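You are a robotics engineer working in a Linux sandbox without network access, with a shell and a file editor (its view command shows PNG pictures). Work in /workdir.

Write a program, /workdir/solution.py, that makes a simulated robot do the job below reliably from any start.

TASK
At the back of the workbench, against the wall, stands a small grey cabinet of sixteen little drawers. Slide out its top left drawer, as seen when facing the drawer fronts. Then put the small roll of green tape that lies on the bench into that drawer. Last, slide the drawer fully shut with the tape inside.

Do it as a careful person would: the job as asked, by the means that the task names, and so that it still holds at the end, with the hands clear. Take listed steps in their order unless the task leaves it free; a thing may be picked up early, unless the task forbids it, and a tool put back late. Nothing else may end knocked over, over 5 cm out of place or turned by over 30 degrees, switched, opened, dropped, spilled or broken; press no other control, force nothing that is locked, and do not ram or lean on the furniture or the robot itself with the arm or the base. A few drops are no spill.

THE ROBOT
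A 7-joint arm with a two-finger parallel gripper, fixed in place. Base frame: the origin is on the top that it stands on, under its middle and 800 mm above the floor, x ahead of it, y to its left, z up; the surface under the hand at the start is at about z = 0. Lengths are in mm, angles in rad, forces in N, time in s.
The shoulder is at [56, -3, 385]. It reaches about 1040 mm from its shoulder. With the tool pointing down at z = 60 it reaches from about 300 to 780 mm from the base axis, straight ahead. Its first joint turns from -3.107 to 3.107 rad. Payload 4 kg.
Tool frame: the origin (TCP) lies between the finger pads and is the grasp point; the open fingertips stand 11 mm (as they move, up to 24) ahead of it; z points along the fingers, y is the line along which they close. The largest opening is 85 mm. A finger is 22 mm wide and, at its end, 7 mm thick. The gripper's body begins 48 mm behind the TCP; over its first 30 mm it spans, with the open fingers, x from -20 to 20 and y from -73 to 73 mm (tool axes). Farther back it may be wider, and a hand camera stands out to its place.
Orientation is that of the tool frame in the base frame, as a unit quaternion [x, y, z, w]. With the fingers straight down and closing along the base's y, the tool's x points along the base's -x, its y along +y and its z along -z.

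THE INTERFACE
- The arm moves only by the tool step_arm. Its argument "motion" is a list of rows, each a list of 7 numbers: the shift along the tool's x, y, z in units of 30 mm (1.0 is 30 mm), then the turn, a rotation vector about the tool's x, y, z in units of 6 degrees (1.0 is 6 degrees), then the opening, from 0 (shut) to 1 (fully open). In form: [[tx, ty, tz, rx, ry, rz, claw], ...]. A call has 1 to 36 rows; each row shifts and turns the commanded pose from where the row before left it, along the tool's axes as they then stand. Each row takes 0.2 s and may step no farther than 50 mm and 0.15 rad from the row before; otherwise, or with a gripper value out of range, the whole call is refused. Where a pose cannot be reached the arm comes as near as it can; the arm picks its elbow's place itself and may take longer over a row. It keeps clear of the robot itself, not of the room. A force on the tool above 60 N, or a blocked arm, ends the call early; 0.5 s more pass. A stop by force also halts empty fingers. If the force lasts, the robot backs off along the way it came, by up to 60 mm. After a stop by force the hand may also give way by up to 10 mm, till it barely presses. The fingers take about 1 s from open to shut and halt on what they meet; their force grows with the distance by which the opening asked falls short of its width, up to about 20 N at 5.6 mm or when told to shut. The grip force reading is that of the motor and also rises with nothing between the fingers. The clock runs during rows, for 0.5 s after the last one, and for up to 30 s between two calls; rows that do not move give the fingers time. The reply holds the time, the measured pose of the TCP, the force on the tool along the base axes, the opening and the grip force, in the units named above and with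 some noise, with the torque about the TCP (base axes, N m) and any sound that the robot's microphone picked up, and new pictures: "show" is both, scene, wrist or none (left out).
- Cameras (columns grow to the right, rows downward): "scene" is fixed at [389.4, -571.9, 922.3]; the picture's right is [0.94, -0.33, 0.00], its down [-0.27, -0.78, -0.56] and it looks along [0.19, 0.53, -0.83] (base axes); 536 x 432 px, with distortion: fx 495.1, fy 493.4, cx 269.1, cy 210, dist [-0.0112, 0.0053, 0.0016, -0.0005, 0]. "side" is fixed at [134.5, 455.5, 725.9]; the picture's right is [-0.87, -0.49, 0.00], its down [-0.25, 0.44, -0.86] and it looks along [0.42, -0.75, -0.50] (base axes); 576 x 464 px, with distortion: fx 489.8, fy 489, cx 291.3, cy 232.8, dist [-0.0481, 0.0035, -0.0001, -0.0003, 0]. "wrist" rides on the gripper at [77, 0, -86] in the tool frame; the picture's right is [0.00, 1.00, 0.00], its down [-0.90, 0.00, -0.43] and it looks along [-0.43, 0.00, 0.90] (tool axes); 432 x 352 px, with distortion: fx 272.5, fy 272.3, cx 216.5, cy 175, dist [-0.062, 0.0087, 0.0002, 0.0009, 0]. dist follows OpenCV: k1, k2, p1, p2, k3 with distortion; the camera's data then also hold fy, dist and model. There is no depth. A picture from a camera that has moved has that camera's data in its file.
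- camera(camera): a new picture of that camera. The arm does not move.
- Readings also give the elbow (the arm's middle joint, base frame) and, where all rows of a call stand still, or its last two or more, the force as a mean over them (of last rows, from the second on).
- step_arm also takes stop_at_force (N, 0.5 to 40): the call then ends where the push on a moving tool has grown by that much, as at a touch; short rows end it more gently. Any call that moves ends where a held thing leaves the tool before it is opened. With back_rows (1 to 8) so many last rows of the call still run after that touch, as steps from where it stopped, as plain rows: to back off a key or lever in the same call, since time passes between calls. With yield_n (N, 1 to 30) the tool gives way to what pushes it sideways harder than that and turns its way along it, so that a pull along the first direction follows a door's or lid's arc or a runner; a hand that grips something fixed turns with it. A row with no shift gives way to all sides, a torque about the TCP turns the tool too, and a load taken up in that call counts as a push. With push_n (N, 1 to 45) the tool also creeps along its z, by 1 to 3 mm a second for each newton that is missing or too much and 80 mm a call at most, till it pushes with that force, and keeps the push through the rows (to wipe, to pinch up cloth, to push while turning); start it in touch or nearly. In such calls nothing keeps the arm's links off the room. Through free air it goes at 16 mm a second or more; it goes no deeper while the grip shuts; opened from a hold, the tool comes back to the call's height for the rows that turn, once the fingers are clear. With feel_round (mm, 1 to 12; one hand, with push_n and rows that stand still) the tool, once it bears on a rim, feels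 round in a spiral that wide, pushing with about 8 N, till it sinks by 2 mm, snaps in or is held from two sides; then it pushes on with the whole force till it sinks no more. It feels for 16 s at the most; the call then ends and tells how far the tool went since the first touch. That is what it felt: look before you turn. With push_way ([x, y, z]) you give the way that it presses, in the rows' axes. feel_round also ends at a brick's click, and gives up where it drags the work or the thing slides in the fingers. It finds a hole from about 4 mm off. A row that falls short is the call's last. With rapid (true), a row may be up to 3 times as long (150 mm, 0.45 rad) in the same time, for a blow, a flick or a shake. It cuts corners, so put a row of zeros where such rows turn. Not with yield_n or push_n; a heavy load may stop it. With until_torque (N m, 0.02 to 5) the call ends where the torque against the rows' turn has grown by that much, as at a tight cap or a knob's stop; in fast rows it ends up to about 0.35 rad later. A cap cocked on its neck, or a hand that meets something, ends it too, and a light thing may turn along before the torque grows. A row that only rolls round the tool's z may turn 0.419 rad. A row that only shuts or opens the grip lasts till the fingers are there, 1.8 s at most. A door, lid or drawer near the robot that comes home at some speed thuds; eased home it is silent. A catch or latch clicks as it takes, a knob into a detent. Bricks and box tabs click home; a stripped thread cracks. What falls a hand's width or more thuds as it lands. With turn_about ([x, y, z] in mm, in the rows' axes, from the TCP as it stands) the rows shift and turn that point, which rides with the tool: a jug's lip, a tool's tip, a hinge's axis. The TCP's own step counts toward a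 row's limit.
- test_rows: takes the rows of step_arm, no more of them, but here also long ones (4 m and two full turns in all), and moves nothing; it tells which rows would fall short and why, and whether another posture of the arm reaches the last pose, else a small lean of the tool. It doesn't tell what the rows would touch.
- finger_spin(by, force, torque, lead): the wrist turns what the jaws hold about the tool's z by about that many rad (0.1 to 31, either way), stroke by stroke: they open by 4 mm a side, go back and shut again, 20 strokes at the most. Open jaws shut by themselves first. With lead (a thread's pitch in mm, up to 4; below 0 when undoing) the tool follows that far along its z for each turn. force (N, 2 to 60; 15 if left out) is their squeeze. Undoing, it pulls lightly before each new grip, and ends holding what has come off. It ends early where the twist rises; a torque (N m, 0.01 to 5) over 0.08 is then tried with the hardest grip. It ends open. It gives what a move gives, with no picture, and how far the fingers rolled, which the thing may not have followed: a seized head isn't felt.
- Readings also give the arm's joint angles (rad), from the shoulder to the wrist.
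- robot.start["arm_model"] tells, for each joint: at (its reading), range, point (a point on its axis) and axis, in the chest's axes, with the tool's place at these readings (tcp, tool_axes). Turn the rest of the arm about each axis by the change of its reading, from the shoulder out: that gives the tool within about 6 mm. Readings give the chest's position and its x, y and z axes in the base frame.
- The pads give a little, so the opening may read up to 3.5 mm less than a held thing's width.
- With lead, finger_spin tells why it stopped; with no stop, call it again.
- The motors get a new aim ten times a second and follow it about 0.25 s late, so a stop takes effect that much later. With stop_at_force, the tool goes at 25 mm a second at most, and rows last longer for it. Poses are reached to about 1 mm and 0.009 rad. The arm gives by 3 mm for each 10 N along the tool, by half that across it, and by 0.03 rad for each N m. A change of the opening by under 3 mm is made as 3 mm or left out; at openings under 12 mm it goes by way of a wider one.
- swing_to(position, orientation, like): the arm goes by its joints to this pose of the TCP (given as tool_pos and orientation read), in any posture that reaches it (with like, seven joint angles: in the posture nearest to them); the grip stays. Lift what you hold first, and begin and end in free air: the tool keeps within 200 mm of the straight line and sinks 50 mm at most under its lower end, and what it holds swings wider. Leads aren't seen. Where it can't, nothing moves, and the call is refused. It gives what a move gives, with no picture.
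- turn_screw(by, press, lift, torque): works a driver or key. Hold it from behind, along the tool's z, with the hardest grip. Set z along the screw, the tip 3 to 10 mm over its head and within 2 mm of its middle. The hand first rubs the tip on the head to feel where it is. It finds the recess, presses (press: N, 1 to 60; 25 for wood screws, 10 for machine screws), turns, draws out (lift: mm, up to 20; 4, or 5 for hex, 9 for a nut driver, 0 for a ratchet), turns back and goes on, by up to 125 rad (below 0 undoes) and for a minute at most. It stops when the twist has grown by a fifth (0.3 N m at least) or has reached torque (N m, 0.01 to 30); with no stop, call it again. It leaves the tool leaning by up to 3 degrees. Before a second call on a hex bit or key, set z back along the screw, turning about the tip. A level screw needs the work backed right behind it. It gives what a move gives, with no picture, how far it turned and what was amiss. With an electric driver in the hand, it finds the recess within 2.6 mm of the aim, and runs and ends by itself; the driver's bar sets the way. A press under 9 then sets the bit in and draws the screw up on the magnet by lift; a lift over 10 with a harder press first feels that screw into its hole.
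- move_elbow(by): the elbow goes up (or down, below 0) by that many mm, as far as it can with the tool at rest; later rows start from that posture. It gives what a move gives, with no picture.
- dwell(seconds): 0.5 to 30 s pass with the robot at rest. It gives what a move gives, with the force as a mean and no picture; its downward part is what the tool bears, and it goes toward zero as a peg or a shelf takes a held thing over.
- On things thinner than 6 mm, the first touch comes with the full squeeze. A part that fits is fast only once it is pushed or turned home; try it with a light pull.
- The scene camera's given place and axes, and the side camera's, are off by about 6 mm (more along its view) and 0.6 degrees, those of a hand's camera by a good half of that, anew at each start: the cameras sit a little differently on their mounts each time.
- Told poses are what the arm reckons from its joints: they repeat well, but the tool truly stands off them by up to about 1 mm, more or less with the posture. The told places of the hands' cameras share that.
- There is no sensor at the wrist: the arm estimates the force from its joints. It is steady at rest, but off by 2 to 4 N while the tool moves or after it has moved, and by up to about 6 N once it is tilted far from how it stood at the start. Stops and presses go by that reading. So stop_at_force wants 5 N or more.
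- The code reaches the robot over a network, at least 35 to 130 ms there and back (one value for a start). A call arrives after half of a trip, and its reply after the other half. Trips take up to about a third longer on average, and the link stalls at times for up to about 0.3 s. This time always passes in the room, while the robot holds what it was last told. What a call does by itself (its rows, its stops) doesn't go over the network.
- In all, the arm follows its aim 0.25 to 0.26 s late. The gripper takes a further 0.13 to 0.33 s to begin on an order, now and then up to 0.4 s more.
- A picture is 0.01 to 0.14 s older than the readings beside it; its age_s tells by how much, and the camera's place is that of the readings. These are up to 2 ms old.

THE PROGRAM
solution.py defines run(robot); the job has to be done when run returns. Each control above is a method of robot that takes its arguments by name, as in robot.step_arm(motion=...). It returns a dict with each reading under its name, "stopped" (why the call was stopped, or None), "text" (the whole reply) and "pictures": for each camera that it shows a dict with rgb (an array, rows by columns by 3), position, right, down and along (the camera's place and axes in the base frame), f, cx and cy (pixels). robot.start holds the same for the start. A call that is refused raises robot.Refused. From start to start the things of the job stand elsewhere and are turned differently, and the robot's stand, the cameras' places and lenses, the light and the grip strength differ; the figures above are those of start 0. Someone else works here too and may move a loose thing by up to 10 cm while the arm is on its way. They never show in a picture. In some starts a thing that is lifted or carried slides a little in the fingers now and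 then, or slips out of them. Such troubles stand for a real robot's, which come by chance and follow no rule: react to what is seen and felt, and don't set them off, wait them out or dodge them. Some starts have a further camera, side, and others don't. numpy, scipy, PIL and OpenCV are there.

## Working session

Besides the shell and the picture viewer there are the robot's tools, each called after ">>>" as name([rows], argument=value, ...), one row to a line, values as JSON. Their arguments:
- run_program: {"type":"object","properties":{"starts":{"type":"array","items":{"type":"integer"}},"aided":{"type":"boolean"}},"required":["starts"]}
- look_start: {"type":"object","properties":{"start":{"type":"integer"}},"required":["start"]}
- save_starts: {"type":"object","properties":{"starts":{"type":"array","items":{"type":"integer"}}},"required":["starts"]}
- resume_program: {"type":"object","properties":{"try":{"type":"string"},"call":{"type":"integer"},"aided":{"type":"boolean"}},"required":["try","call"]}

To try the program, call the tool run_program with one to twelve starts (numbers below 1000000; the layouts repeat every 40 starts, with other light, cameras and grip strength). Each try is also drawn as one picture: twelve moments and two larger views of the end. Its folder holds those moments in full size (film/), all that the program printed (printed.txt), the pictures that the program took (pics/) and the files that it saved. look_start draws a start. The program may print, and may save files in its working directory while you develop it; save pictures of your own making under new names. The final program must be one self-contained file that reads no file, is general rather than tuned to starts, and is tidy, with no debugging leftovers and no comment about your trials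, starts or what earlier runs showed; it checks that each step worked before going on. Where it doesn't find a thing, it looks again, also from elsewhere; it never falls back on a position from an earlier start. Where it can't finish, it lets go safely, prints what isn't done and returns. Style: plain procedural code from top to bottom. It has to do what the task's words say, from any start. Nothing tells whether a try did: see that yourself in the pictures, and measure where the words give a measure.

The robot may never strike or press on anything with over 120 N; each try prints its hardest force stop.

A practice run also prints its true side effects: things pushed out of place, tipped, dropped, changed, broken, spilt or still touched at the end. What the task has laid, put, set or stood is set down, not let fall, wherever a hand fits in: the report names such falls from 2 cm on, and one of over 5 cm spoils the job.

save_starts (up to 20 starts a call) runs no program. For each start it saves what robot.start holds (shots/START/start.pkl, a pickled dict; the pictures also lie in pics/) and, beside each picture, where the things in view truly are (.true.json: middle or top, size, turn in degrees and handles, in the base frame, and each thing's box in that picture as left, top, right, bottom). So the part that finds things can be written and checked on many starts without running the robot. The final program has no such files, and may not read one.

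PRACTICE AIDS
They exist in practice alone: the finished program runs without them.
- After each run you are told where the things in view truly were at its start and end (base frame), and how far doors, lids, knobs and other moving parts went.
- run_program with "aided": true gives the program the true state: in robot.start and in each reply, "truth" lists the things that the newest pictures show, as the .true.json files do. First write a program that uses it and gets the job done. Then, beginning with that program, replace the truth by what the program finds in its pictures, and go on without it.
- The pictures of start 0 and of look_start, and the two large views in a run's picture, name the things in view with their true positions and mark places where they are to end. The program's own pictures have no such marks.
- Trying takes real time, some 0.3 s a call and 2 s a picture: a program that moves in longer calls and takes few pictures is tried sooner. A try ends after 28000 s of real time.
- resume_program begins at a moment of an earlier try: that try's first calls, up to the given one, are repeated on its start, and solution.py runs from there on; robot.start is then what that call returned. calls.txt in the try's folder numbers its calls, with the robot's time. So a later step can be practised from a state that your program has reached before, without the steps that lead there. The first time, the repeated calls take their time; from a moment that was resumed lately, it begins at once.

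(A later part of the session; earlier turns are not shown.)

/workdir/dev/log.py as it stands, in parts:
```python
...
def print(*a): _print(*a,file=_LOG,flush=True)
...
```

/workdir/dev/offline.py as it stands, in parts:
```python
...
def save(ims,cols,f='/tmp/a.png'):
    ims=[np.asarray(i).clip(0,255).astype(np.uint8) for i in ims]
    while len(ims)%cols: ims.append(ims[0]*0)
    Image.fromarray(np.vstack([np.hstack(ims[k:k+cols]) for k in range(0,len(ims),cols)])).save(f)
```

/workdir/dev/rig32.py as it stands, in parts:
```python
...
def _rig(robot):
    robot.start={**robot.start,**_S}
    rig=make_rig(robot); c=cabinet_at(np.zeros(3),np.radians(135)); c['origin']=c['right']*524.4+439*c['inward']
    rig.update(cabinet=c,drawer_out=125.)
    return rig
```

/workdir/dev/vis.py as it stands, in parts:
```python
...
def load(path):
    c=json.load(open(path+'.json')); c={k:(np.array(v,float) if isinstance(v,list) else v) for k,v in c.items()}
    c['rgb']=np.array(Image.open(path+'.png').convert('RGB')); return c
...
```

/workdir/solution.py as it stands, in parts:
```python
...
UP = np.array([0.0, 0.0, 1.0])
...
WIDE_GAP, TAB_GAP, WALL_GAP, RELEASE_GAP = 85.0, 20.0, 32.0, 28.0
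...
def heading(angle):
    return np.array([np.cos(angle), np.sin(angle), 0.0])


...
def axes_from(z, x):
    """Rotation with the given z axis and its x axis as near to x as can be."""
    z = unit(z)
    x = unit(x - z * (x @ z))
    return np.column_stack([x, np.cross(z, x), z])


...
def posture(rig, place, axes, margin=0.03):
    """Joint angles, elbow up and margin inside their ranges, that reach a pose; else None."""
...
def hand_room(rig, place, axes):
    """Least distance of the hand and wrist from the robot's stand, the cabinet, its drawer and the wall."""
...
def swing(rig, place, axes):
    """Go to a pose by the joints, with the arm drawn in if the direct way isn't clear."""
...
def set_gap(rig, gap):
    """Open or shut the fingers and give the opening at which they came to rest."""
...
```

```bash
cd /workdir && cat src/50_job.py; cat dev/rig32.py dev/t32.py dev/log.py; cmp solution.py dev/clean2.py
```

```text
# ---------------------------------------------------------------- the steps of the job

def inspect_cabinet(rig, cabinet):
    """Look at a sighted cabinet from in front; tell whether its sixteen drawers are there."""
    for _ in range(3):
        rig["cabinet"] = cabinet
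        pose = overview_pose(rig, cabinet)
        if pose is None or not swing(rig, *pose):
            break
        picture = take_picture(rig, "wrist")
        yaws = cabinet["yaw"] + np.radians(np.arange(-15, 16, 1.5))
        score, cabinet = search_cabinet(remounted(picture, rig["mount"]), yaws)
        if score < LIKELY_MATCH:
            break
        if np.linalg.norm(cabinet["origin"] - rig["cabinet"]["origin"]) < COLUMN / 2:
            cabinet, mount, share = fit_views([picture], cabinet, rig["mount"], [12, 6, 3])
            print("overview", round(score, 2), round(share, 2), cabinet["origin"], np.degrees(cabinet["yaw"]))  # DEV
            if share > 0.8:
                rig.update(cabinet=cabinet, mount=mount, overview=picture)
                return True
    rig["cabinet"] = None
    return False


def find_cabinet(rig):
    """Look round with the hand camera, beginning where the scene camera points."""
    place = rig["aim"][0]
    move(rig, rig["foot"] + 290 * heading(bearing(rig, place)) + max(place[2], 440) * UP)
    scene = as_picture(rig, "scene", rig["robot"].start["pictures"]["scene"])
    ahead = bearing(rig, at_height(scene, scene["lens"][:2, 2], CASE_TOP / 2))
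    for off in np.radians([0, -35, 35, -70, 70, -105, 105, -140, 140, 180]):
        pose = survey_pose(rig, ahead + off)
        if hand_room(rig, *pose) < 25 or not swing(rig, *pose):
            continue
        picture = take_picture(rig, "wrist")
        rig["mount"] = fit_views([picture], None, np.zeros(6), [25, 8, 3])[1]
        score, cabinet = search_cabinet(remounted(picture, rig["mount"]), np.radians(np.arange(-180, 180, 2.5)))
        print("survey", round(score, 2), cabinet and cabinet["origin"], rig["mount"][:3])  # DEV
        if score > LIKELY_MATCH and inspect_cabinet(rig, cabinet):
            return
    raise Unfinished("the cabinet wasn't found")


def tips_out(rig, axes):
    """How far the fingertips stand before the cabinet's front."""
    cabinet = rig["cabinet"]
    return (tab_place(cabinet, axes, 0) - tool_pose(rig)[0]) @ cabinet["inward"]


def face_drawer(rig, axes):
    """Bring the hand level with the tab, clear of the drawer however far that is out."""
    if not swing(rig, tab_place(rig["cabinet"], axes, DRAWER_TRAVEL + 45), axes):
        raise Unfinished("the arm couldn't get in front of the drawer")


def measure_front(rig, axes):
    """Fix the cabinet's place by a close look, then by touching the shut drawer on either side of its tab."""
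    face_drawer(rig, axes)
    pictures = [rig["overview"], take_picture(rig, "wrist")]
    cabinet, mount, share = fit_views(pictures, rig["cabinet"], rig["mount"], [10, 5, 3])
    print("close", round(share, 2), cabinet["origin"], np.degrees(cabinet["yaw"]), mount[:3], np.degrees(mount[3:]))  # DEV
    if share > 0.7:
        rig.update(cabinet=cabinet, mount=mount)
    cabinet = rig["cabinet"]
    set_gap(rig, TAB_GAP)
    move(rig, tab_place(cabinet, axes, TAB_LENGTH + 12), axes)
    for force in (7, 11):
        touched = not move(rig, tab_place(cabinet, axes, -10), axes, step=2, force=force)
        if touched and tips_out(rig, axes) < 8:
            print("front felt at", round(tips_out(rig, axes), 2))  # DEV
            cabinet["origin"] -= tips_out(rig, axes) * cabinet["inward"]
            return
    raise Unfinished("the drawer's front wasn't felt where it was seen")


def pull_drawer(rig, axes):
    """Pinch the tab and slide the drawer out to its stop."""
    cabinet = rig["cabinet"]
    for _ in range(4):
        move(rig, tab_place(cabinet, axes, rig["drawer_out"] + 2), axes, step=3, force=8)
        if not 1.2 < set_gap(rig, 0) < 7:
            set_gap(rig, TAB_GAP)
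            rig["drawer_out"] = max(0.0, rig["drawer_out"] - 12)
            continue
        move(rig, tab_place(cabinet, axes, DRAWER_TRAVEL - 6), axes, step=5, force=40)
        for force in (9, 18):
            move(rig, tab_place(cabinet, axes, DRAWER_TRAVEL + 8), axes, step=2, force=force)
            if tips_out(rig, axes) > DRAWER_TRAVEL:
                break
        held = rig["reading"]["finger_gap"] > 1.2
        set_gap(rig, TAB_GAP)
        rig["drawer_out"] = float(np.clip(tips_out(rig, axes) - (0 if held else TAB_LENGTH), 0, DRAWER_TRAVEL))
        if held and rig["drawer_out"] > DRAWER_TRAVEL - 2:
            move(rig, tab_place(cabinet, axes, DRAWER_TRAVEL + 45), axes, step=15)
            return
    raise Unfinished("the drawer didn't come out")


def find_tape(rig):
    """Centre and axis of the tape on the bench: first by the cameras as they stand, then by looking round."""
    set_gap(rig, WIDE_GAP)
    toward = bearing(rig, rig["cabinet"]["origin"])
    lookouts = [None]
    for angle in toward + np.radians([0, -55, 55, -110, 110, -165, 165]):
        lookouts.append((rig["foot"] + 290 * heading(angle) + 420 * UP, axes_from(-UP, heading(angle + 2))))
    lookouts.append(overview_pose(rig, rig["cabinet"]))
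    for lookout in lookouts:
        if lookout and (hand_room(rig, *lookout) < 25 or not swing(rig, *lookout)):
            continue
        for name in rig["cameras"]:
            for place in tape_sightings(rig, take_picture(rig, name))[:2]:
                poses = first_reachable(rig, looking_down_poses(rig, place))
                tape = poses and swing(rig, *poses[0]) and resting_tape(hand_picture(rig), 0.0)
                if tape:
                    return tape
    raise Unfinished("the tape wasn't found")


def hover_over_tape(rig, tape):
    """Bring the fingers over the tape and follow it if it has moved; give the place to grip it, or None."""
    rig["gap"] = WALL_GAP
    for _ in range(5):
        poses = tape and picking_poses(rig, *tape)
        if not poses:
            break
        grip, hover, lifted = poses
        if hover[1][:, 0] @ rig["aim"][1][:, 0] < 0.9 and not (rise(rig) and swing(rig, *lifted)):
            break
        if not (move(rig, *hover, step=25) or move(rig, *hover, step=5, force=10)):
            break
        aimed, tape = tape, resting_tape(hand_picture(rig), 0.0)
        if tape and np.linalg.norm(tape[0] - aimed[0]) < 5 and tape[1] @ aimed[1] > 0.99:
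            rig["picked_at"] = poses
            return grip[0] + tape[0] - aimed[0] + hover[0] - tool_pose(rig)[0]
    return None


def nudge_tape(rig, tape):
    """Tip a standing roll over, or draw a lying one out of a tight place."""
    poses = nudging_poses(rig, *tape)
    closer = poses and swing(rig, *poses[0]) and resting_tape(hand_picture(rig), 0.0)
    if not closer or np.linalg.norm(closer[0] - tape[0]) > 15:
        return
    poses = [(place + closer[0] - tape[0], axes) for place, axes in poses]
    set_gap(rig, 0)
    shifted = all(move(rig, *pose, step=5, force=10) for pose in poses[1:4])
    for pose in poses[4:] if shifted else poses[:1]:
        move(rig, *pose, step=15)


def pick_tape(rig):
    """Take the tape by its wall, one finger in its core; give its pose in the hand, or None."""
    tape = find_tape(rig)
    if picking_poses(rig, *tape) is None:
        nudge_tape(rig, tape)
        return None
    place = hover_over_tape(rig, tape)
    if place is None:
        rise(rig)
        return None
    grip, hover, lifted = rig["picked_at"]
    move(rig, place + 0.65 * (hover[0] - grip[0]))
    move(rig, place, step=4, force=8)
    if not (np.linalg.norm(tool_pose(rig)[0] - place) < 5 and 10 < set_gap(rig, 0) < 24):
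        rig["missed_at"].append(place)
        set_gap(rig, WALL_GAP)
    move(rig, *lifted, step=20)
    return held_tape(rig)


def put_back(rig):
    """If the fingers still hold what they picked up, set it down where it lay."""
    if not (rig["picked_at"] and holding(rig)):
        return
    grip, hover, lifted = rig["picked_at"]
    if swing(rig, *lifted):
        move(rig, *hover, step=20)
        move(rig, *grip, step=3, force=8)
        set_gap(rig, WALL_GAP)
        move(rig, *lifted, step=20)


def tape_in_drawer(rig):
    """Whether the hand camera, from over the open drawer, shows the tape down inside it."""
    cabinet, above = rig["cabinet"], rig["aim"][0]
    set_gap(rig, WIDE_GAP)
    for back in (0, 25, 60):
        move(rig, above + back * (UP - cabinet["inward"]))
        tape = resting_tape(hand_picture(rig), DRAWER_FLOOR)
        if tape:
            x, y, _ = to_cabinet(cabinet, tape[0])
            if abs(x) < DRAWER_HALF_WIDTH and y > -DRAWER_TRAVEL and tape_rims(*tape, 24)[:, 2].max() < CASE_TOP:
                return True
    return False


def set_tape_down(rig, held):
    """Carry the tape over the drawer and set it on the drawer's floor; tell whether it lies there."""
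    cabinet = rig["cabinet"]
    poses = setting_poses(rig, cabinet, *held)
    if poses is None:
        return False
    high, low = poses
    before = high[0] - 150 * cabinet["inward"]
    if not (swing(rig, before, high[1]) and holding(rig)):
        return False
    if not (move(rig, *high, step=25) or move(rig, *high, step=5, force=10)):
        move(rig, before)
        return False
    for force in (7, 9, 11):
        seen, held = held, held_tape(rig)
        if held is None:
            break
        if np.linalg.norm(held[0] - seen[0]) > 1.5 or held[1] @ seen[1] < 0.998:
            high, low = setting_poses(rig, cabinet, *held) or poses
            move(rig, *high)
        if move(rig, low[0] + 8 * UP, low[1], step=5, force=force):
            move(rig, low[0] - 6 * UP, low[1], step=2, force=force)
        print("down", (tool_pose(rig)[0] - low[0]).round(1), np.array(rig["dbg"][:5]), rig["dbg"][5])  # DEV
        if tool_pose(rig)[0][2] < low[0][2] + 10:
            set_gap(rig, RELEASE_GAP)
        move(rig, *high, step=10)
    inside = not holding(rig) and tape_in_drawer(rig)
    move(rig, before, high[1])
    return inside


def put_tape_in(rig):
    """Fetch the tape and set it in the drawer, afresh if it is missed or lost on the way."""
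    for _ in range(15):
        held = pick_tape(rig)
        if held and set_tape_down(rig, held):
            return
        put_back(rig)
        if holding(rig):
            break
    raise Unfinished("the tape couldn't be taken up and brought into the drawer")


def push_drawer_shut(rig, axes):
    """Push on the drawer's front till it is felt where it was when shut, and draw the hand back."""
    cabinet = rig["cabinet"]
    face_drawer(rig, axes)
    set_gap(rig, TAB_GAP)
    move(rig, tab_place(cabinet, axes, 12), axes, step=5, force=25)
    for force in (12, 24, 40):
        move(rig, tab_place(cabinet, axes, -6 - force / 3), axes, step=1.5, force=force)
        rig["drawer_out"] = max(0.0, tips_out(rig, axes))
        print("shut at", round(tips_out(rig, axes), 2))  # DEV
        if rig["drawer_out"] < 1.0:
            break
    move(rig, tab_place(cabinet, axes, DRAWER_TRAVEL + 45), axes, step=20)
    if rig["drawer_out"] > 2.0:
        raise Unfinished(f"the drawer stopped {rig['drawer_out']:.0f} mm short of shut")


def let_go(rig):
    """Put back what is held, open the fingers and draw the hand back."""
    try:
        put_back(rig)
        if not holding(rig):
            set_gap(rig, max(rig["gap"], TAB_GAP))
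        place, axes = rig["aim"]
        move(rig, place - 30 * axes[:, 2], step=5, force=15)
    except rig["robot"].Refused as refusal:
        print("The hand couldn't be drawn back:", refusal)


def run(robot):
    rig = make_rig(robot)
    to_do = ["slide the top left drawer out", "put the tape into it", "slide it shut"]
    try:
        find_cabinet(rig)
        axes = tab_axes(rig, rig["cabinet"])
        measure_front(rig, axes)
        pull_drawer(rig, axes)
        to_do.pop(0)
        put_tape_in(rig)
        to_do.pop(0)
        push_drawer_shut(rig, axes)
        print("Done: the tape lies in the top left drawer, and the drawer is shut.")
    except (Unfinished, robot.Refused) as trouble:
        let_go(rig)
        print(f"Not done: {', '.join(to_do)} ({trouble}).")
_S={'arm_model': {'at': [-0.2536, -0.50754, 0.06562, 2.41274, 0.10542, 1.24075, 0.0082], 'range': [[-3.05433, 3.05433], [-2.19911, 2.19911], [-3.05433, 3.05433], [0.03491, 2.53073], [-3.05433, 3.05433], [-2.04204, 2.04204], [-3.05433, 3.05433]], 'point': [[60.0, 0.0, -128.3], [58.7, -5.2, 0.0], [-41.9, 14.3, 183.9], [-139.0, 46.0, 368.0], [51.0, -6.1, 299.6], [146.7, -35.4, 264.7], [142.7, -45.9, 97.7]], 'axis': [[0.0, 0.0, 1.0], [0.2508, 0.968, 0.0], [0.4705, -0.1219, -0.874], [0.3057, 0.9516, 0.0319], [-0.9022, 0.2789, 0.329], [0.272, 0.9599, -0.0677], [0.0242, 0.0635, 0.9977]], 'slides': [False, False, False, False, False, False, False], 'tcp': [139.2, -54.9, -44.1], 'tool_axes': [[0.9642, -0.2652, -0.0065], [-0.2641, -0.9621, 0.0677], [-0.0242, -0.0635, -0.9977]]}, 'chest position': [0.0, -0.1, 385.0], 'chest axes': [[1.0, 0.0, 0.0], [0.0, 1.0, 0.0], [0.0, 0.0, 1.0]], 'pictures': {'scene': 0, 'wrist': 0, 'side': 0}}
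def _rig(robot):
    robot.start={**robot.start,**_S}
    rig=make_rig(robot); c=cabinet_at(np.zeros(3),np.radians(135)); c['origin']=c['right']*524.4+439*c['inward']
    rig.update(cabinet=c,drawer_out=125.)
    return rig

def run(robot):
    import pickle
    rig=_rig(robot)
    swing(rig,np.array([380.,0,220]),axes_from(-UP,heading(1.5)))
    rng=np.random.default_rng(0); out=[]
    def row(a,b): return np.r_[a[1].T@(b[0]-a[0])/30,Rotation.from_matrix(a[1].T@b[1]).as_rotvec()/np.radians(6),0].tolist()
    set_gap(rig,0)
    while len(out)<500:
        lean=np.radians(rng.choice([0,10,20,30,45,55,65,75])); way=heading(rng.uniform(-.5,.5)); roll=np.radians(rng.choice([0,0,0,90,-90,180]) if lean<0.9 else 0)
        axes=axes_from(-UP,-way)@turn([0,lean,0])@turn([0,0,roll])
        p=np.array([rng.uniform(70,220),rng.uniform(-100,100),10])-TIP_AHEAD*axes[:,2]
        r=hand_room(rig,p,axes)
        if not -12<r<30 or posture(rig,p,axes) is None: continue
        mid=(p+[120,0,60],axes)
        t=robot.test_rows(motion=[row(rig['aim'],mid),row(mid,(p,axes))])
        out.append((p,axes,np.degrees(lean),np.degrees(roll),r,{k:v for k,v in t.items() if k not in('pictures','truth')}))
    pickle.dump(out,open('probe.pkl','wb')); print('end')

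# ---- development logging
import json as _json
_LOG=open('log.txt','w')
_print=print
def print(*a): _print(*a,file=_LOG,flush=True)
np.set_printoptions(precision=2,suppress=True,linewidth=200)
class _Spy:
    def __init__(s,r): s.r=r; s.start=r.start; s.Refused=r.Refused; s.n=0; s.last=r.start; s.k=0
    def __getattr__(s,name):
        f=getattr(s.r,name)
        def g(**kw):
            s.n+=1
            try: r=f(**kw)
            except s.Refused as e:
                print(s.n,name,'REFUSED',e); raise
            if 'tool_pos' in r:
                s.last=r
                extra=[l for l in r['text'].split('\n') if l.startswith('heard')]
                print(' ',s.n,name[:5],kw.get('stop_at_force',''),'t',r['clock'],r['tool_pos'],'F',r['force'],'g',r['finger_gap'],np.array(r['joint angles']) if name=='swing_to' else '',(r['stopped'] or '')[:200],*extra)
            elif name=='camera':
                import pickle
                s.k+=1; print(' ',s.n,'picture',s.k,kw['camera'])
                pickle.dump((kw['camera'],r['pictures'][kw['camera']],{k:s.last[k] for k in('tool_pos','orientation','finger_gap')}),open('p%02d.pkl'%s.k,'wb'))
            return r
        return g
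_run=run
def run(robot):
    _run(_Spy(robot))
    _print(open('log.txt').read().strip().split('\n')[-1][:200])
```

```bash
cd /workdir && cmp solution.py dev/clean2.py; ls; ls -d */*start32* 2>/dev/null; cat dev/brief.sh; cat dev/offline.py; cat /tmp/map2.py
```

```text
__pycache__
dev
log.txt
pics
runs
shots
solution.py
src
start0
summ.py
runs/019_start32
runs/021_start32
runs/022_start32
for r in "$@"; do echo "== $r"; grep -v -E "^  [0-9]+ (picture|step_|swing)" runs/$r/log.txt | cut -c1-130; grep -E "REFUSED|heard|stopped" runs/$r/log.txt | grep -v "changed by as much as was asked" | cut -c1-220; done
import pickle,glob,time,sys
exec(''.join(open(f).read() for f in sorted(glob.glob('/workdir/src/*.py'))))
class Fake:
    Refused=RuntimeError
    def __init__(s,i): s.start=pickle.load(open(f'/workdir/shots/{i}/start.pkl','rb'))
import json
from PIL import Image
np.set_printoptions(precision=2,suppress=True,linewidth=200)
def pic(run,k):
    n,d,r=pickle.load(open(f'/workdir/runs/{run}/p{k:02d}.pkl','rb'))
    return as_picture({'reading':r},n,d)
def true_cab(i):
    t=json.load(open(f'/workdir/shots/{i%40}/pics/000_scene.true.json'))['things'][0]
    d=unit(-np.array(t['axis'])); c=cabinet_at(np.zeros(3),np.arctan2(d[1],d[0]))
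    lat=np.array(t['handles'][0])@c['right']
    c['origin']=c['right']*(np.round((lat-24.4)/50)*50+24.4)+439*d; return c
def rectify(p,c,ar,br,s,y=0):
    A,B=np.meshgrid(np.arange(ar[0],ar[1],1/s),np.arange(br[1],br[0],-1/s))
    px=project(p,from_cabinet(c,np.stack([A,A*0+y,B],-1))).astype(np.float32)
    return cv2.remap(p['rgb'],px[...,0],px[...,1],cv2.INTER_CUBIC).clip(0,255).astype(np.uint8)
def save(ims,cols,f='/tmp/a.png'):
    ims=[np.asarray(i).clip(0,255).astype(np.uint8) for i in ims]
    while len(ims)%cols: ims.append(ims[0]*0)
    Image.fromarray(np.vstack([np.hstack(ims[k:k+cols]) for k in range(0,len(ims),cols)])).save(f)
exec(open('/workdir/dev/offline.py').read())
i=int(sys.argv[1]); rig=make_rig(Fake(i)); c=rig['cabinet']=true_cab(i); rig['drawer_out']=125
mode=sys.argv[2]
if mode=='base': xs=range(-200,260,30); ys=range(270,-230,-40); f=lambda x,y:np.array([x,y,9.5])
else: xs=range(-240,420,45); ys=[120,60,0,-32,-60,-90,-120,-150,-190]; f=lambda x,y:from_cabinet(c,[x,y,9.5])
print('    ',' '.join('%4d'%x for x in xs))
tm=0
for y in ys:
    row=[]
    for x in xs:
        if (mode=='base' and -88<x<118 and -123<y<198) or (mode!='base' and -84<x<377 and y>-31): row.append('   #'); continue
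        t=time.time(); p=f(x,y); g=picking_poses(rig,p,UP,0); n=None if g else nudging_poses(rig,p,UP); tm=max(tm,time.time()-t)
        v=first_reachable(rig,looking_down_poses(rig,p))
        s='g' if g else '.' if n is None else ('N' if picking_poses(rig,p+0.88*(n[3][0]-n[2][0]),UP,0) else 'n')
        row.append('  '+s+(' ' if v else '?'))
    print('%4d'%y,' '.join(row),flush=True)
print(tm, c['origin'],np.degrees(c['yaw']))
```

```bash
cd /workdir && cat src/35_tape.py
```

```text
# ---------------------------------------------------------------- seeing the tape

def green_patches(picture):
    """The green patches of a picture, largest first, each as the pixels of its outline."""
    red, green, blue = np.moveaxis(cv2.GaussianBlur(picture["rgb"], (0, 0), 0.8), 2, 0)
    excess = (green - (red + blue) / 2) / (green + 15)
    seeds = (green - np.maximum(red, blue) > 0.16 * green + 3).astype(np.uint8)
    count, labels = cv2.connectedComponents(cv2.dilate(seeds, np.ones((7, 7), np.uint8)))
    sizes = np.bincount(labels[seeds > 0], minlength=count)
    patches = []
    for label in np.argsort(-sizes)[:8]:
        if sizes[label] < 25:
            break
        near = labels == label
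        mask = near & (excess > 0.55 * np.median(excess[near & (seeds > 0)])) & (green > 0.97 * red)
        lines = cv2.findContours(mask.astype(np.uint8), cv2.RETR_LIST, cv2.CHAIN_APPROX_NONE)[0]
        lines = [line[:, 0] for line in lines if len(line) > 15]
        if lines:
            patches.append(np.vstack(lines))
    return patches


def patch_at_height(picture, patch, height):
    """Middle and radius of what a patch shows, were it at that height."""
    middle, radius = cv2.minEnclosingCircle(patch)
    place = at_height(picture, middle, height)
    return place, radius * ((place - picture["eye"]) @ picture["axes"][:, 2]) / picture["lens"][0, 0]


def tape_sightings(rig, picture):
    """Places on the bench where a picture shows something green of the tape's size, likeliest first."""
    found = []
    for patch in green_patches(picture):
        place, radius = patch_at_height(picture, patch, TAPE_HALF_HEIGHT)
        if 0.5 < radius / TAPE_RADIUS < 1.7 and np.linalg.norm(place - rig["foot"]) < 900:
            found.append((abs(radius - TAPE_RADIUS), place))
    return [place for _, place in sorted(found, key=lambda item: item[0])]


def outline_misfit(picture, outline, centre, axis, swell):
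    """Distance of each outline pixel from the edge of the roll's green, were it in that pose."""
    directions = circle(np.zeros(3), UP, 1, 72)[:, :2].T
    face = centre + TAPE_HALF_HEIGHT * axis * np.sign((picture["eye"] - centre) @ axis)
    reach = outline @ directions
    outer, core = [(reach - (project(picture, points) @ directions).max(0)).max(1)
                   for points in (tape_rims(centre, axis, 60), circle(face, axis, CORE_RADIUS, 60))]
    return np.where(abs(outer) < abs(core), outer, -core) - swell


def fit_tape(picture, outline, centre, axis, slack):
    """Fit the roll to an outline; slack says how far its height (mm) and tilt (rad) are likely to be off.

    Gives the share of the outline that fits, the centre and the axis.
    """
    across = axes_from(axis, np.eye(3)[np.argmin(abs(axis))])[:, :2]
    spread = np.array([50, 50, slack[0], slack[1], slack[1], 0.3])

    def pose(x):
        return centre + x[:3], turn(across @ x[3:5]) @ axis

    def misfit(x, scale):
        distance = outline_misfit(picture, outline, *pose(x), x[5] - 0.4)
        return np.r_[distance / (1 + (distance / scale) ** 2) ** 0.35, x / spread]

    x = np.zeros(6)
    for scale in (8.0, 1.2):
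        x = least_squares(misfit, x, args=(scale,), x_scale=[1, 1, 1, 0.03, 0.03, 1], max_nfev=30, ftol=1e-4).x
    return (np.mean(abs(outline_misfit(picture, outline, *pose(x), x[5] - 0.4)) < 1.5), *pose(x))


def visible_outline(picture, patch):
    outline = patch[open_view(picture)[patch[:, 1], patch[:, 0]] > 0].astype(float)
    return outline[::len(outline) // 300 + 1]


def resting_tape(picture, floor):
    """Centre and upward axis of the tape where a hand picture shows it at rest near that height; else None."""
    for patch in green_patches(picture)[:3]:
        outline = visible_outline(picture, patch)
        lying, radius = patch_at_height(picture, patch, floor + TAPE_HALF_HEIGHT)
        if len(outline) < 80 or radius < 0.7 * TAPE_RADIUS:
            continue
        share, centre, axis = fit_tape(picture, outline, lying, UP, (0.1, 0.002))
        if share < 0.9:
            standing = patch_at_height(picture, patch, floor + TAPE_RADIUS)[0]
            guesses = [(lying, unit(UP + 0.3 * heading(a))) for a in np.radians([0, 120, 240])]
            guesses += [(standing, heading(a)) for a in np.radians([0, 45, 90, 135])]
            free = max((fit_tape(picture, outline, *guess, (5, 0.3)) for guess in guesses), key=lambda fit: fit[0])
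            if free[0] > share + 0.1:
                share, centre, axis = free
        sunk = floor - tape_rims(centre, axis, 24)[:, 2].min()
        print("resting", round(share, 2), centre.round(1), axis.round(2), round(sunk, 1))  # DEV
        if share > 0.5 and -70 < sunk < 40:
            sight = picture["eye"] - centre
            return centre + sight * max(sunk, 0) / sight[2], axis if axis[2] > 0 else -axis
    return None


def held_tape(rig):
    """Centre and axis, in the tool frame, of the tape in the fingers; None if it isn't there."""
    if not holding(rig):
        return None
    picture = hand_picture(rig)
    place, axes = picture["tool"]
    for patch in green_patches(picture)[:1]:
        outline = visible_outline(picture, patch)
        if len(outline) < 80:
            continue
        share, centre, axis = fit_tape(picture, outline, place + axes @ HELD_CENTRE, -axes[:, 2], (3, 0.1))
        centre, axis = (centre - place) @ axes, axis @ axes
        print("held", round(share, 2), centre.round(1), axis.round(2))  # DEV
        if share > 0.5 and np.linalg.norm(centre - HELD_CENTRE) < 25:
            return centre, axis
    return None
```

```bash
cd /workdir && ls runs/019_start32 runs/021_start32 | head -60; head -70 runs/021_start32/log.txt | cut -c1-260; python -c "
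import json
for n in ['scene','side','wrist']:
    try:
        d=json.load(open('shots/32/pics/000_%s.true.json'%n))
        for t in d['things']: print(n,t)
    except Exception as e: print(e)
"
```

```text
runs/019_start32:
calls.txt
film
film.png
pics
printed.txt
solution.py

runs/021_start32:
calls.txt
film
film.png
log.txt
p01.pkl
p02.pkl
p03.pkl
p04.pkl
p05.pkl
p06.pkl
p07.pkl
p08.pkl
p09.pkl
p10.pkl
p11.pkl
p12.pkl
p13.pkl
p14.pkl
p15.pkl
p16.pkl
p17.pkl
p18.pkl
p19.pkl
p20.pkl
p21.pkl
p22.pkl
p23.pkl
pics
printed.txt
solution.py
  1 step_  t 44.7 [195.2, 540.5, 262.8] F [-0.8, 1.1, -1.9] g 85.3  
  2 picture 1 wrist
[-0.63 -2.98  2.38  0.    0.   -0.  ]
  3 step_  t 45.5 [195.2, 540.5, 262.8] F [-0.7, 1.0, -1.9] g 85.3  
  4 picture 2 scene
  5 swing  t 50.8 [283.2, 183.5, 439.9] F [0.1, 1.3, -0.7] g 85.3 [ 0.7  -0.05  0.01  1.8   0.    1.39  1.26] 
  6 swing  t 53.4 [94.2, 286.7, 439.2] F [0.6, 1.2, -0.9] g 85.3 [ 1.27 -0.04 -0.17  1.8  -0.01  1.39  1.38] 
7 swing_to REFUSED it found no way there; nothing moved
  8 picture 3 wrist
9 swing_to REFUSED it found no way there; nothing moved
  10 picture 4 side
11 swing_to REFUSED it found no way there; nothing moved
  12 swing  t 56.4 [60.3, 290.2, 420.6] F [1.4, 0.6, 0.7] g 85.3 [ 1.59 -0.04  0.02  1.85  0.    1.33  2.  ] 
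  13 picture 5 scene
14 swing_to REFUSED it found no way there; nothing moved
  15 picture 6 wrist
16 swing_to REFUSED it found no way there; nothing moved
  17 picture 7 side
18 swing_to REFUSED it found no way there; nothing moved
  19 swing  t 60.3 [297.1, 166.0, 419.8] F [-0.6, 0.0, 0.2] g 85.3 [ 0.61 -0.04  0.01  1.85  0.    1.32  2.01] 
  20 picture 8 scene
21 swing_to REFUSED it found no way there; nothing moved
  22 picture 9 wrist
  23 picture 10 side
24 swing_to REFUSED it found no way there; nothing moved
  25 swing  t 63.9 [332.2, -99.8, 420.6] F [0.3, 2.7, 0.9] g 85.3 [-0.3  -0.04  0.05  1.85  0.    1.33  2.  ] 
  26 picture 11 scene
  27 swing  t 67.1 [320.0, 158.6, 271.6] F [0.1, 1.7, -0.1] g 85.3 [ 0.55  0.19 -0.01  2.15  0.02  0.81  1.67] 
28 swing_to REFUSED it found no way there; nothing moved
  29 picture 12 wrist
  30 picture 13 side
31 swing_to REFUSED it found no way there; nothing moved
  32 swing  t 70.3 [355.3, -88.6, 306.6] F [-0.1, -0.4, 0.9] g 85.3 [-0.27  0.13  0.02  2.07  0.    0.94  1.77] 
  33 swing  t 73.2 [192.5, -277.2, 343.4] F [0.7, 0.7, -0.4] g 85.3 [-1.1   0.08  0.03  2.    0.    1.07  1.84] 
  34 swing  t 75.9 [-53.7, -278.2, 381.5] F [0.0, -0.6, 0.1] g 85.3 [-1.71  0.01  0.26  1.93 -0.    1.2   1.93] 
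  35 swing  t 79.2 [-212.4, -99.0, 420.1] F [0.8, 0.0, 0.2] g 85.3 [-2.57 -0.04  0.22  1.85  0.01  1.33  2.  ] 
  36 picture 14 scene
  37 swing  t 82.2 [-51.3, -284.7, 359.1] F [0.0, 1.7, -0.1] g 85.3 [-1.78  0.05  0.17  1.97  0.    1.12  1.88] 
  38 swing  t 84.9 [200.4, -275.1, 300.1] F [-1.3, -0.4, 0.3] g 85.3 [-0.96  0.14  0.13  2.09  0.01  0.91  1.75] 
  39 swing  t 87.6 [350.3, -74.8, 245.3] F [0.0, -0.6, 1.0] g 85.3 [-0.18  0.23  0.06  2.21  0.02  0.7   1.6 ] 
  40 swing  t 90.4 [293.6, 158.0, 198.8] F [-0.2, 0.0, 0.5] g 85.3 [0.61 0.32 0.   2.33 0.03 0.49 1.47] 
41 swing_to REFUSED it found no way there; nothing moved
  42 picture 15 wrist
  43 picture 16 side
44 swing_to REFUSED it found no way there; nothing moved
  45 swing  t 94.0 [347.9, -109.7, 300.2] F [1.4, 1.5, 1.0] g 85.3 [-0.33  0.14  0.03  2.09  0.01  0.91  1.74] 
  46 swing  t 97.2 [134.4, -281.0, 420.2] F [0.5, 0.6, -0.2] g 85.3 [-1.3  -0.04  0.02  1.85 -0.    1.33  2.01] 
  47 picture 17 scene
  48 swing  t 100.5 [346.0, -117.7, 318.4] F [-0.8, 0.4, 0.1] g 85.3 [-0.44  0.12 -0.06  2.04  0.01  0.98  1.78] 
  49 swing  t 103.6 [314.1, 148.5, 228.5] F [0.5, 0.6, -0.4] g 85.3 [ 0.52  0.26 -0.    2.25  0.    0.64  1.59] 
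50 swing_to REFUSED it found no way there; nothing moved
  51 picture 18 wrist
  52 picture 19 side
53 swing_to REFUSED it found no way there; nothing moved
  54 swing  t 106.6 [356.1, -79.1, 286.7] F [2.2, 2.0, -0.2] g 85.3 [-0.27  0.16  0.    2.11 -0.01  0.87  1.74] 
  55 swing  t 109.3 [213.2, -265.5, 351.8] F [2.6, -0.2, 0.1] g 85.3 [-0.93  0.06  0.13  1.99 -0.01  1.1   1.88] 
  56 swing  t 111.9 [-15.7, -280.5, 420.6] F [1.7, 0.3, 0.8] g 85.3 [-1.69 -0.04  0.15  1.85  0.    1.32  2.  ] 
  57 picture 20 scene
  58 swing  t 115.1 [222.5, -261.5, 344.1] F [-0.3, 0.4, 0.0] g 85.3 [-0.98  0.07  0.03  2.    0.01  1.07  1.83] 
  59 swing  t 117.7 [359.7, -59.8, 271.8] F [0.8, -0.3, -0.6] g 85.3 [-0.18  0.18  0.    2.15  0.03  0.81  1.66] 
  60 swing  t 120.4 [292.9, 167.7, 209.1] F [-0.4, -0.1, -0.5] g 85.3 [ 0.6   0.3  -0.04  2.29  0.04  0.55  1.49] 
61 swing_to REFUSED it found no way there; nothing moved
  62 picture 21 wrist
  63 swing  t 123.8 [132.9, 269.4, 159.6] F [-0.1, 0.0, -0.2] g 85.3 [ 1.29  0.43 -0.01  2.37  0.02  0.34  0.64] 
  64 picture 22 wrist
resting 0.99 [131.2 221.2   9.5] [0. 0. 1.] 0.0
  65 swing  t 135.4 [136.8, 256.4, 188.8] F [0.7, 1.0, 0.2] g 85.3 [ 1.39  0.52  0.1   2.08 -0.02  0.89 -3.  ] 
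  66 picture 23 wrist
resting 0.94 [132.8 221.    9.5] [ 0. -0.  1.] -0.0
  67 step_  t 137.4 [136.9, 256.4, 188.8] F [0.3, 0.9, 1.3] g 0.0  
scene {'name': 'top left small parts cabinet drawer', 'centre': [8.0, 734.0, 248.0], 'handles': [[66.0, 676.0, 263.0]], 'moves': 'slides', 'axis': [0.71, -0.71, 0.0], 'now': 0.0, 'shut_open': [0.0, 125.0], 'box': [419, 148, 472, 181]}
scene {'name': 'insulating tape', 'centre': [132.0, 223.0, 10.0], 'size': [62.0, 62.0, 19.0], 'yaw': -116.0, 'tilt': 0, 'foot_top_z': [0.0, 19.0], 'box': [241, 343, 274, 378]}
scene {'name': 'top left small parts cabinet drawer inside', 'top': [6.0, 735.0, 231.0], 'size': [83.0, 145.0], 'yaw': 45.0}
side {'name': 'top left small parts cabinet drawer', 'centre': [8.0, 734.0, 248.0], 'handles': [[66.0, 676.0, 263.0]], 'moves': 'slides', 'axis': [0.71, -0.71, 0.0], 'now': 0.0, 'shut_open': [0.0, 125.0], 'box': [443, 220, 479, 265]}
side {'name': 'insulating tape', 'centre': [132.0, 223.0, 10.0], 'size': [62.0, 62.0, 19.0], 'yaw': -116.0, 'tilt': 0, 'foot_top_z': [0.0, 19.0], 'box': [227, 298, 253, 323]}
side {'name': 'top left small parts cabinet drawer inside', 'top': [6.0, 735.0, 231.0], 'size': [83.0, 145.0], 'yaw': 45.0}
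wrist {'name': 'top left small parts cabinet drawer', 'centre': [8.0, 734.0, 248.0], 'handles': [[66.0, 676.0, 263.0]], 'moves': 'slides', 'axis': [0.71, -0.71, 0.0], 'now': 0.0, 'shut_open': [0.0, 125.0]}
wrist {'name': 'insulating tape', 'centre': [132.0, 223.0, 10.0], 'size': [62.0, 62.0, 19.0], 'yaw': -116.0, 'tilt': 0, 'foot_top_z': [0.0, 19.0], 'box': [13, 133, 59, 173]}
wrist {'name': 'top left small parts cabinet drawer inside', 'top': [6.0, 735.0, 231.0], 'size': [83.0, 145.0], 'yaw': 45.0}
```

```bash
cd /workdir && ls shots/32/pics; ls runs/019_start32/film | head -20; ls runs | tail -40
```

```text
000_scene.json
000_scene.png
000_scene.true.json
000_side.json
000_side.png
000_side.true.json
000_wrist.json
000_wrist.png
000_wrist.true.json
00_0s.png
01_164s.png
02_394s.png
03_543s.png
04_693s.png
05_769s.png
06_915s.png
07_1008s.png
08_1084s.png
09_1108s.png
10_1164s.png
11_1223s.png
009_start42
009_start43
009_start47
009_start50
009_start51
009_start52
009_start55
010_start41
010_start46
010_start54
012_start41
013_start46
014_start80
014_start83
014_start84
014_start98
016_start84
017_start98
018_start20
018_start21
018_start22
018_start23
018_start24
018_start25
018_start26
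018_start27
018_start28
018_start29
019_start30
019_start31
019_start32
019_start33
019_start34
019_start35
019_start36
019_start37
019_start38
019_start39
021_start32
022_start32
```

```bash
cd /workdir && sed -n 70,90p runs/021_start32/log.txt | cut -c1-400; python -c "
from PIL import Image
a=Image.open('shots/32/pics/000_scene.png');b=Image.open('shots/32/pics/000_side.png')
a=a.resize((a.width*3//2,a.height*3//2));b=b.resize((b.width*3//2,b.height*3//2))
c=Image.new('RGB',(a.width+b.width,max(a.height,b.height)));c.paste(a,(0,0));c.paste(b,(a.width,0));c.save('/tmp/a.png')"
```

```text
  67 step_  t 137.4 [136.9, 256.4, 188.8] F [0.3, 0.9, 1.3] g 0.0  
  68 step_ 10 t 142.5 [134.2, 225.3, 86.8] F [1.2, -0.2, 0.3] g 0.0  
  69 step_  t 144.7 [138.2, 256.3, 189.5] F [0.2, 0.9, -1.3] g 0.0  
end
```

View /tmp/a.png

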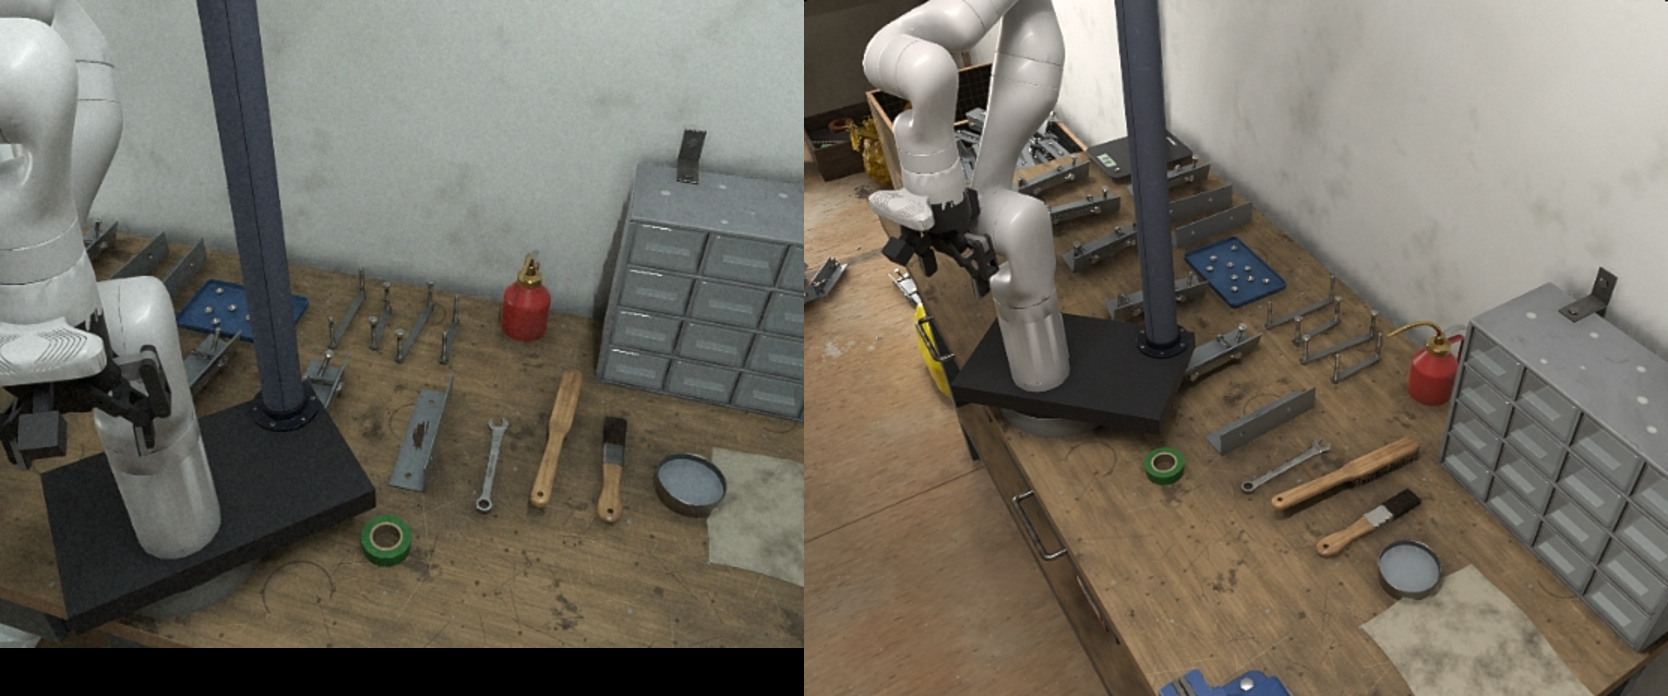

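```bash
cd /workdir && python - <<'E'
import pickle
o=pickle.load(open('runs/022_start32/probe.pkl','rb'))
print(o[0][5]); print([x[5] for x in o if 'short' in x[5]['text']][0])
E
cat > dev/t32.py <<'E'

def run(robot):
    import pickle
    rig=_rig(robot)
    set_gap(rig,WIDE_GAP)
    swing(rig,np.array([300.,200,400]),axes_from(-UP,heading(1.5)))
    rng=np.random.default_rng(1); out=[]
    def row(a,b): return np.r_[a[1].T@(b[0]-a[0])/30,Rotation.from_matrix(a[1].T@b[1]).as_rotvec()/np.radians(6),1].tolist()
    while len(out)<90:
        b=rng.uniform(0.6,1.7) if len(out)%3 else rng.uniform(-2.5,.6); r=rng.uniform(235,310)
        p=rig['foot']+r*heading(b)+rng.choice([160,160,200,260])*UP
        side=rng.choice([90,45,0,-45,-90,150,-150])
        axes=axes_from(-UP,heading(b+np.radians(side)))
        j=posture(rig,p,axes)
        if j is None or hand_room(rig,p,axes)<10: continue
        top=rig['foot']+310*heading(b)+380*UP
        if not swing(rig,top,axes): out.append((top,side,b,310,hand_room(rig,top,axes),j,'top refused','')); continue
        t=robot.test_rows(motion=[row(rig['aim'],(p,axes))])['text']
        ok=swing(rig,p,axes)
        out.append((p,side,b,r,hand_room(rig,p,axes),j,ok,t))
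    pickle.dump(out,open('probe.pkl','wb')); print('end')
E
cat src/*.py dev/rig32.py dev/t32.py dev/log.py > solution.py
```

```text
{'stopped': None, 'text': 'every row is in reach', 'every row is in reach': ''}
{'stopped': None, 'text': "would fall short: row 2 (row 2: the arm would meet the robot's body; short by 13.0 mm and 0.0 rad; no clear posture reaches the last pose from here)", 'would fall short': "row 2 (row 2: the arm would meet the robot's body; short by 13.0 mm and 0.0 rad; no clear posture reaches the last pose from here)"}
```

>>> resume_program(try="019_start32", call=18, aided=true)

```text
start 32: the program ran to its end; ended at 986 s after 373 calls; force stops 0; side effects: none; picture: runs/023_start32/film.png
truly, at the start (base frame, mm): top left small parts cabinet drawer middle [8.0, 734.0, 248.0], slid to 0.0 (shut 0.0, open 125.0); insulating tape middle [132.0, 223.0, 10.0], turned -116.0 degrees; top left small parts cabinet drawer inside top [6.0, 735.0, 231.0], turned 45.0 degrees
truly, at the end (base frame, mm): top left small parts cabinet drawer middle [96.0, 646.0, 248.0], slid to 124.7 (shut 0.0, open 125.0); insulating tape middle [132.0, 223.0, 10.0], turned -116.0 degrees; top left small parts cabinet drawer inside top [95.0, 647.0, 231.0], turned 45.0 degrees; right bench drawer middle [97.0, 144.0, -114.0], slid to 0.0 (shut 0.0, open 330.0); 13 mm spanner middle [85.0, 410.0, 4.0], turned 139.0 degrees; scuffed angle middle [-3.0, 349.0, 25.0], turned 138.0 degrees; short strap of the bolted bracket middle [-114.0, 228.0, 26.0], turned 139.0 degrees; bolted bracket middle [-122.0, 230.0, 32.0], turned 139.0 degrees; paint brush middle [170.0, 552.0, 8.0], turned 137.0 degrees; long strap of the bolted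 bracket middle [-123.0, 226.0, 32.0], turned 139.0 degrees; vice jaw middle [577.0, 413.0, 70.0], slid to -0.0 (shut 0.0, open 80.0); wire brush middle [99.0, 509.0, 20.0], turned 132.0 degrees; M8 nut middle [-171.0, 281.0, 57.0], turned 139.0 degrees
truly, parts that move: top left small parts cabinet drawer slides from 0 (shut) to 125 (open) mm: 0 at the start, 0 to 124.7 on the way, 124.7 at the end; second left small parts cabinet drawer slides from 0 (shut) to 125 (open) mm: 0 at the start, 0 to 0 on the way, 0 at the end; top second small parts cabinet drawer slides from 0 (shut) to 125 (open) mm: 0 at the start, 0 to 0 on the way, 0 at the end; second second small parts cabinet drawer slides from 0 (shut) to 125 (open) mm: 0 at the start, 0 to 0 on the way, 0 at the end; third left small parts cabinet drawer slides from 0 (shut) to 125 (open) mm: 0 at the start, 0 to 0 on the way, 0 at the end; third second small parts cabinet drawer slides from 0 (shut) to 125 (open) mm: 0 at the start, 0 to 0 on the way, 0 at the end; top third small parts cabinet drawer slides from 0 (shut) to 125 (open) mm: 0 at the start, 0 to 0 on the way, 0 at the end; second third small parts cabinet drawer slides from 0 (shut) to 125 (open) mm: 0 at the start, 0 to 0 on the way, 0 at the end
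end
```

```bash
cd /workdir && cp dev/clean2.py solution.py && python - <<'E'
import pickle,numpy as np
np.set_printoptions(precision=2,suppress=True,linewidth=200)
o=pickle.load(open('runs/023_start32/probe.pkl','rb'))
for x in sorted(o,key=lambda x:x[4]):
    if x[6]!=True or x[4]<50 or 'short' in x[7] or x[5][3]>2.4: print(x[0].round(),x[1],round(x[2],2),round(x[3]),'room',round(x[4]),x[5],x[6],x[7][:110] if 'short' in x[7] else '')
E
```

```text
[ 38. 245. 160.] -45 1.66 246 room 19 [ 1.66  0.4   0.    2.48 -0.    0.27 -0.78] False 
[ 31. 292. 160.] 150 1.67 293 room 19 [ 1.65  0.45 -0.01  2.33  0.02  0.36  2.61] False 
[ 59. 259. 200.] 90 1.57 259 room 28 [ 1.57  0.28 -0.    2.39  0.    0.47  1.57] False 
[ 54. 236. 260.] 0 1.6 236 room 28 [ 1.59  0.07 -0.    2.35 -0.    0.72  0.01] True 
[ 41. 258. 260.] 0 1.64 258 room 29 [ 1.64  0.11 -0.    2.29 -0.    0.73  0.01] True 
[ 36. 264. 200.] 0 1.66 265 room 29 [ 1.66  0.29 -0.    2.37 -0.    0.48  0.01] False 
[ 74. 239. 260.] 150 1.51 240 room 31 [ 1.51  0.07 -0.    2.34  0.    0.73  2.62] True 
[156. 224. 160.] -90 1.17 244 room 34 [ 1.16  0.4   0.    2.48 -0.    0.26 -1.56] True 
[106. 251. 160.] 90 1.39 256 room 36 [ 1.38  0.41 -0.    2.45  0.    0.29  1.57] True 
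[109. 240. 160.] 0 1.37 245 room 38 [ 1.36  0.4  -0.    2.48 -0.    0.26  0.01] True 
[165. 228. 160.] 90 1.14 251 room 38 [ 1.13  0.4  -0.    2.46  0.    0.28  1.57] True 
[ 65. 282. 160.] 150 1.55 282 room 39 [ 1.51  0.44 -0.05  2.37  0.06  0.34  2.56] False 
[140. 242. 160.] 150 1.25 255 room 40 [ 1.24  0.41 -0.    2.45  0.01  0.28  2.62] True 
[171. 218. 160.] 0 1.1 245 room 40 [ 1.09  0.4  -0.    2.48 -0.    0.26  0.01] True 
[ 35. 288. 160.] -45 1.66 289 room 44 [ 1.65  0.45  0.    2.35 -0.    0.35 -0.78] False 
[ 86. 248. 200.] 150 1.47 249 room 46 [ 1.46  0.26 -0.    2.42  0.    0.46  2.62] True 
[131. 271. 160.] 90 1.32 280 room 48 [ 1.31  0.44 -0.    2.37  0.    0.33  1.57] True 
[ 34. 290. 260.] 0 1.66 292 room 48 [ 1.65  0.18 -0.    2.21 -0.    0.75  0.  ] True 
[ 37. 294. 160.] -90 1.65 295 room 52 [ 1.65  0.45  0.    2.33 -0.    0.36 -1.56] False 
[ 76. 265. 200.] -45 1.51 266 room 59 [ 1.51  0.29  0.    2.37 -0.    0.48 -0.78] False 
[ 67. 290. 160.] -90 1.55 290 room 61 [ 1.54  0.45  0.    2.34 -0.    0.35 -1.56] False 
[ -79. -208.  160.] 45 -2.16 250 room 69 [-2.17  0.4  -0.    2.46  0.    0.27  0.79] True 
[ 122. -228.  160.] 90 -1.3 236 room 73 [-1.42  0.4  -0.13  2.5   0.21  0.25  1.36] True 
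[138. 242. 200.] 45 1.26 255 room 74 [ 1.25  0.27 -0.    2.4   0.    0.47  0.79] True 
[ 67. 301. 160.] -45 1.55 301 room 74 [ 1.54  0.46  0.    2.31 -0.    0.37 -0.78] False 
[227. 214. 160.] -150 0.91 271 room 76 [ 0.91  0.43  0.    2.4  -0.01  0.32 -2.61] True 
[ -20. -228.  160.] 150 -1.91 241 room 76 [-1.92  0.39 -0.    2.49  0.01  0.26  2.62] True 
[-116. -175.  200.] 45 -2.36 248 room 80 [-2.36  0.26 -0.    2.42  0.    0.46  0.79] True 
[ -15. -244.  160.] 150 -1.87 255 room 90 [-1.88  0.41 -0.    2.45  0.01  0.28  2.62] True 
[  43. -247.  160.] -150 -1.64 247 room 98 [-1.64  0.4   0.    2.47 -0.01  0.27 -2.61] True 
[238. 198. 160.] -45 0.84 266 room 103 [ 0.83  0.42  0.    2.42 -0.    0.31 -0.78] True 
[255. 175. 160.] 90 0.73 262 room 105 [ 0.72  0.42 -0.    2.43  0.    0.3   1.57] True 
[254. 179. 160.] 0 0.75 264 room 105 [ 0.74  0.42 -0.    2.42 -0.    0.3   0.01] True 
[260. 148. 160.] -90 0.64 249 room 107 [ 0.63  0.4   0.    2.47 -0.    0.27 -1.56] True 
[271. 140. 160.] 45 0.59 253 room 109 [ 0.58  0.41 -0.    2.45  0.    0.28  0.79] True 
[246. 170. 160.] -45 0.74 252 room 110 [ 0.74  0.4   0.    2.46 -0.    0.28 -0.78] True 
[ 244. -165.  160.] -150 -0.73 247 room 113 [-0.73  0.4   0.    2.47 -0.01  0.27 -2.61] True 
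[299.  15. 160.] 90 0.06 240 room 131 [ 0.05  0.39 -0.    2.5   0.    0.25  1.57] True 
[269. 145. 200.] 0 0.61 255 room 140 [ 0.6   0.27 -0.    2.4  -0.    0.47  0.01] True 
[293. -87. 200.] 0 -0.36 248 room 164 [-0.36  0.26 -0.    2.42 -0.    0.46  0.01] True 
```

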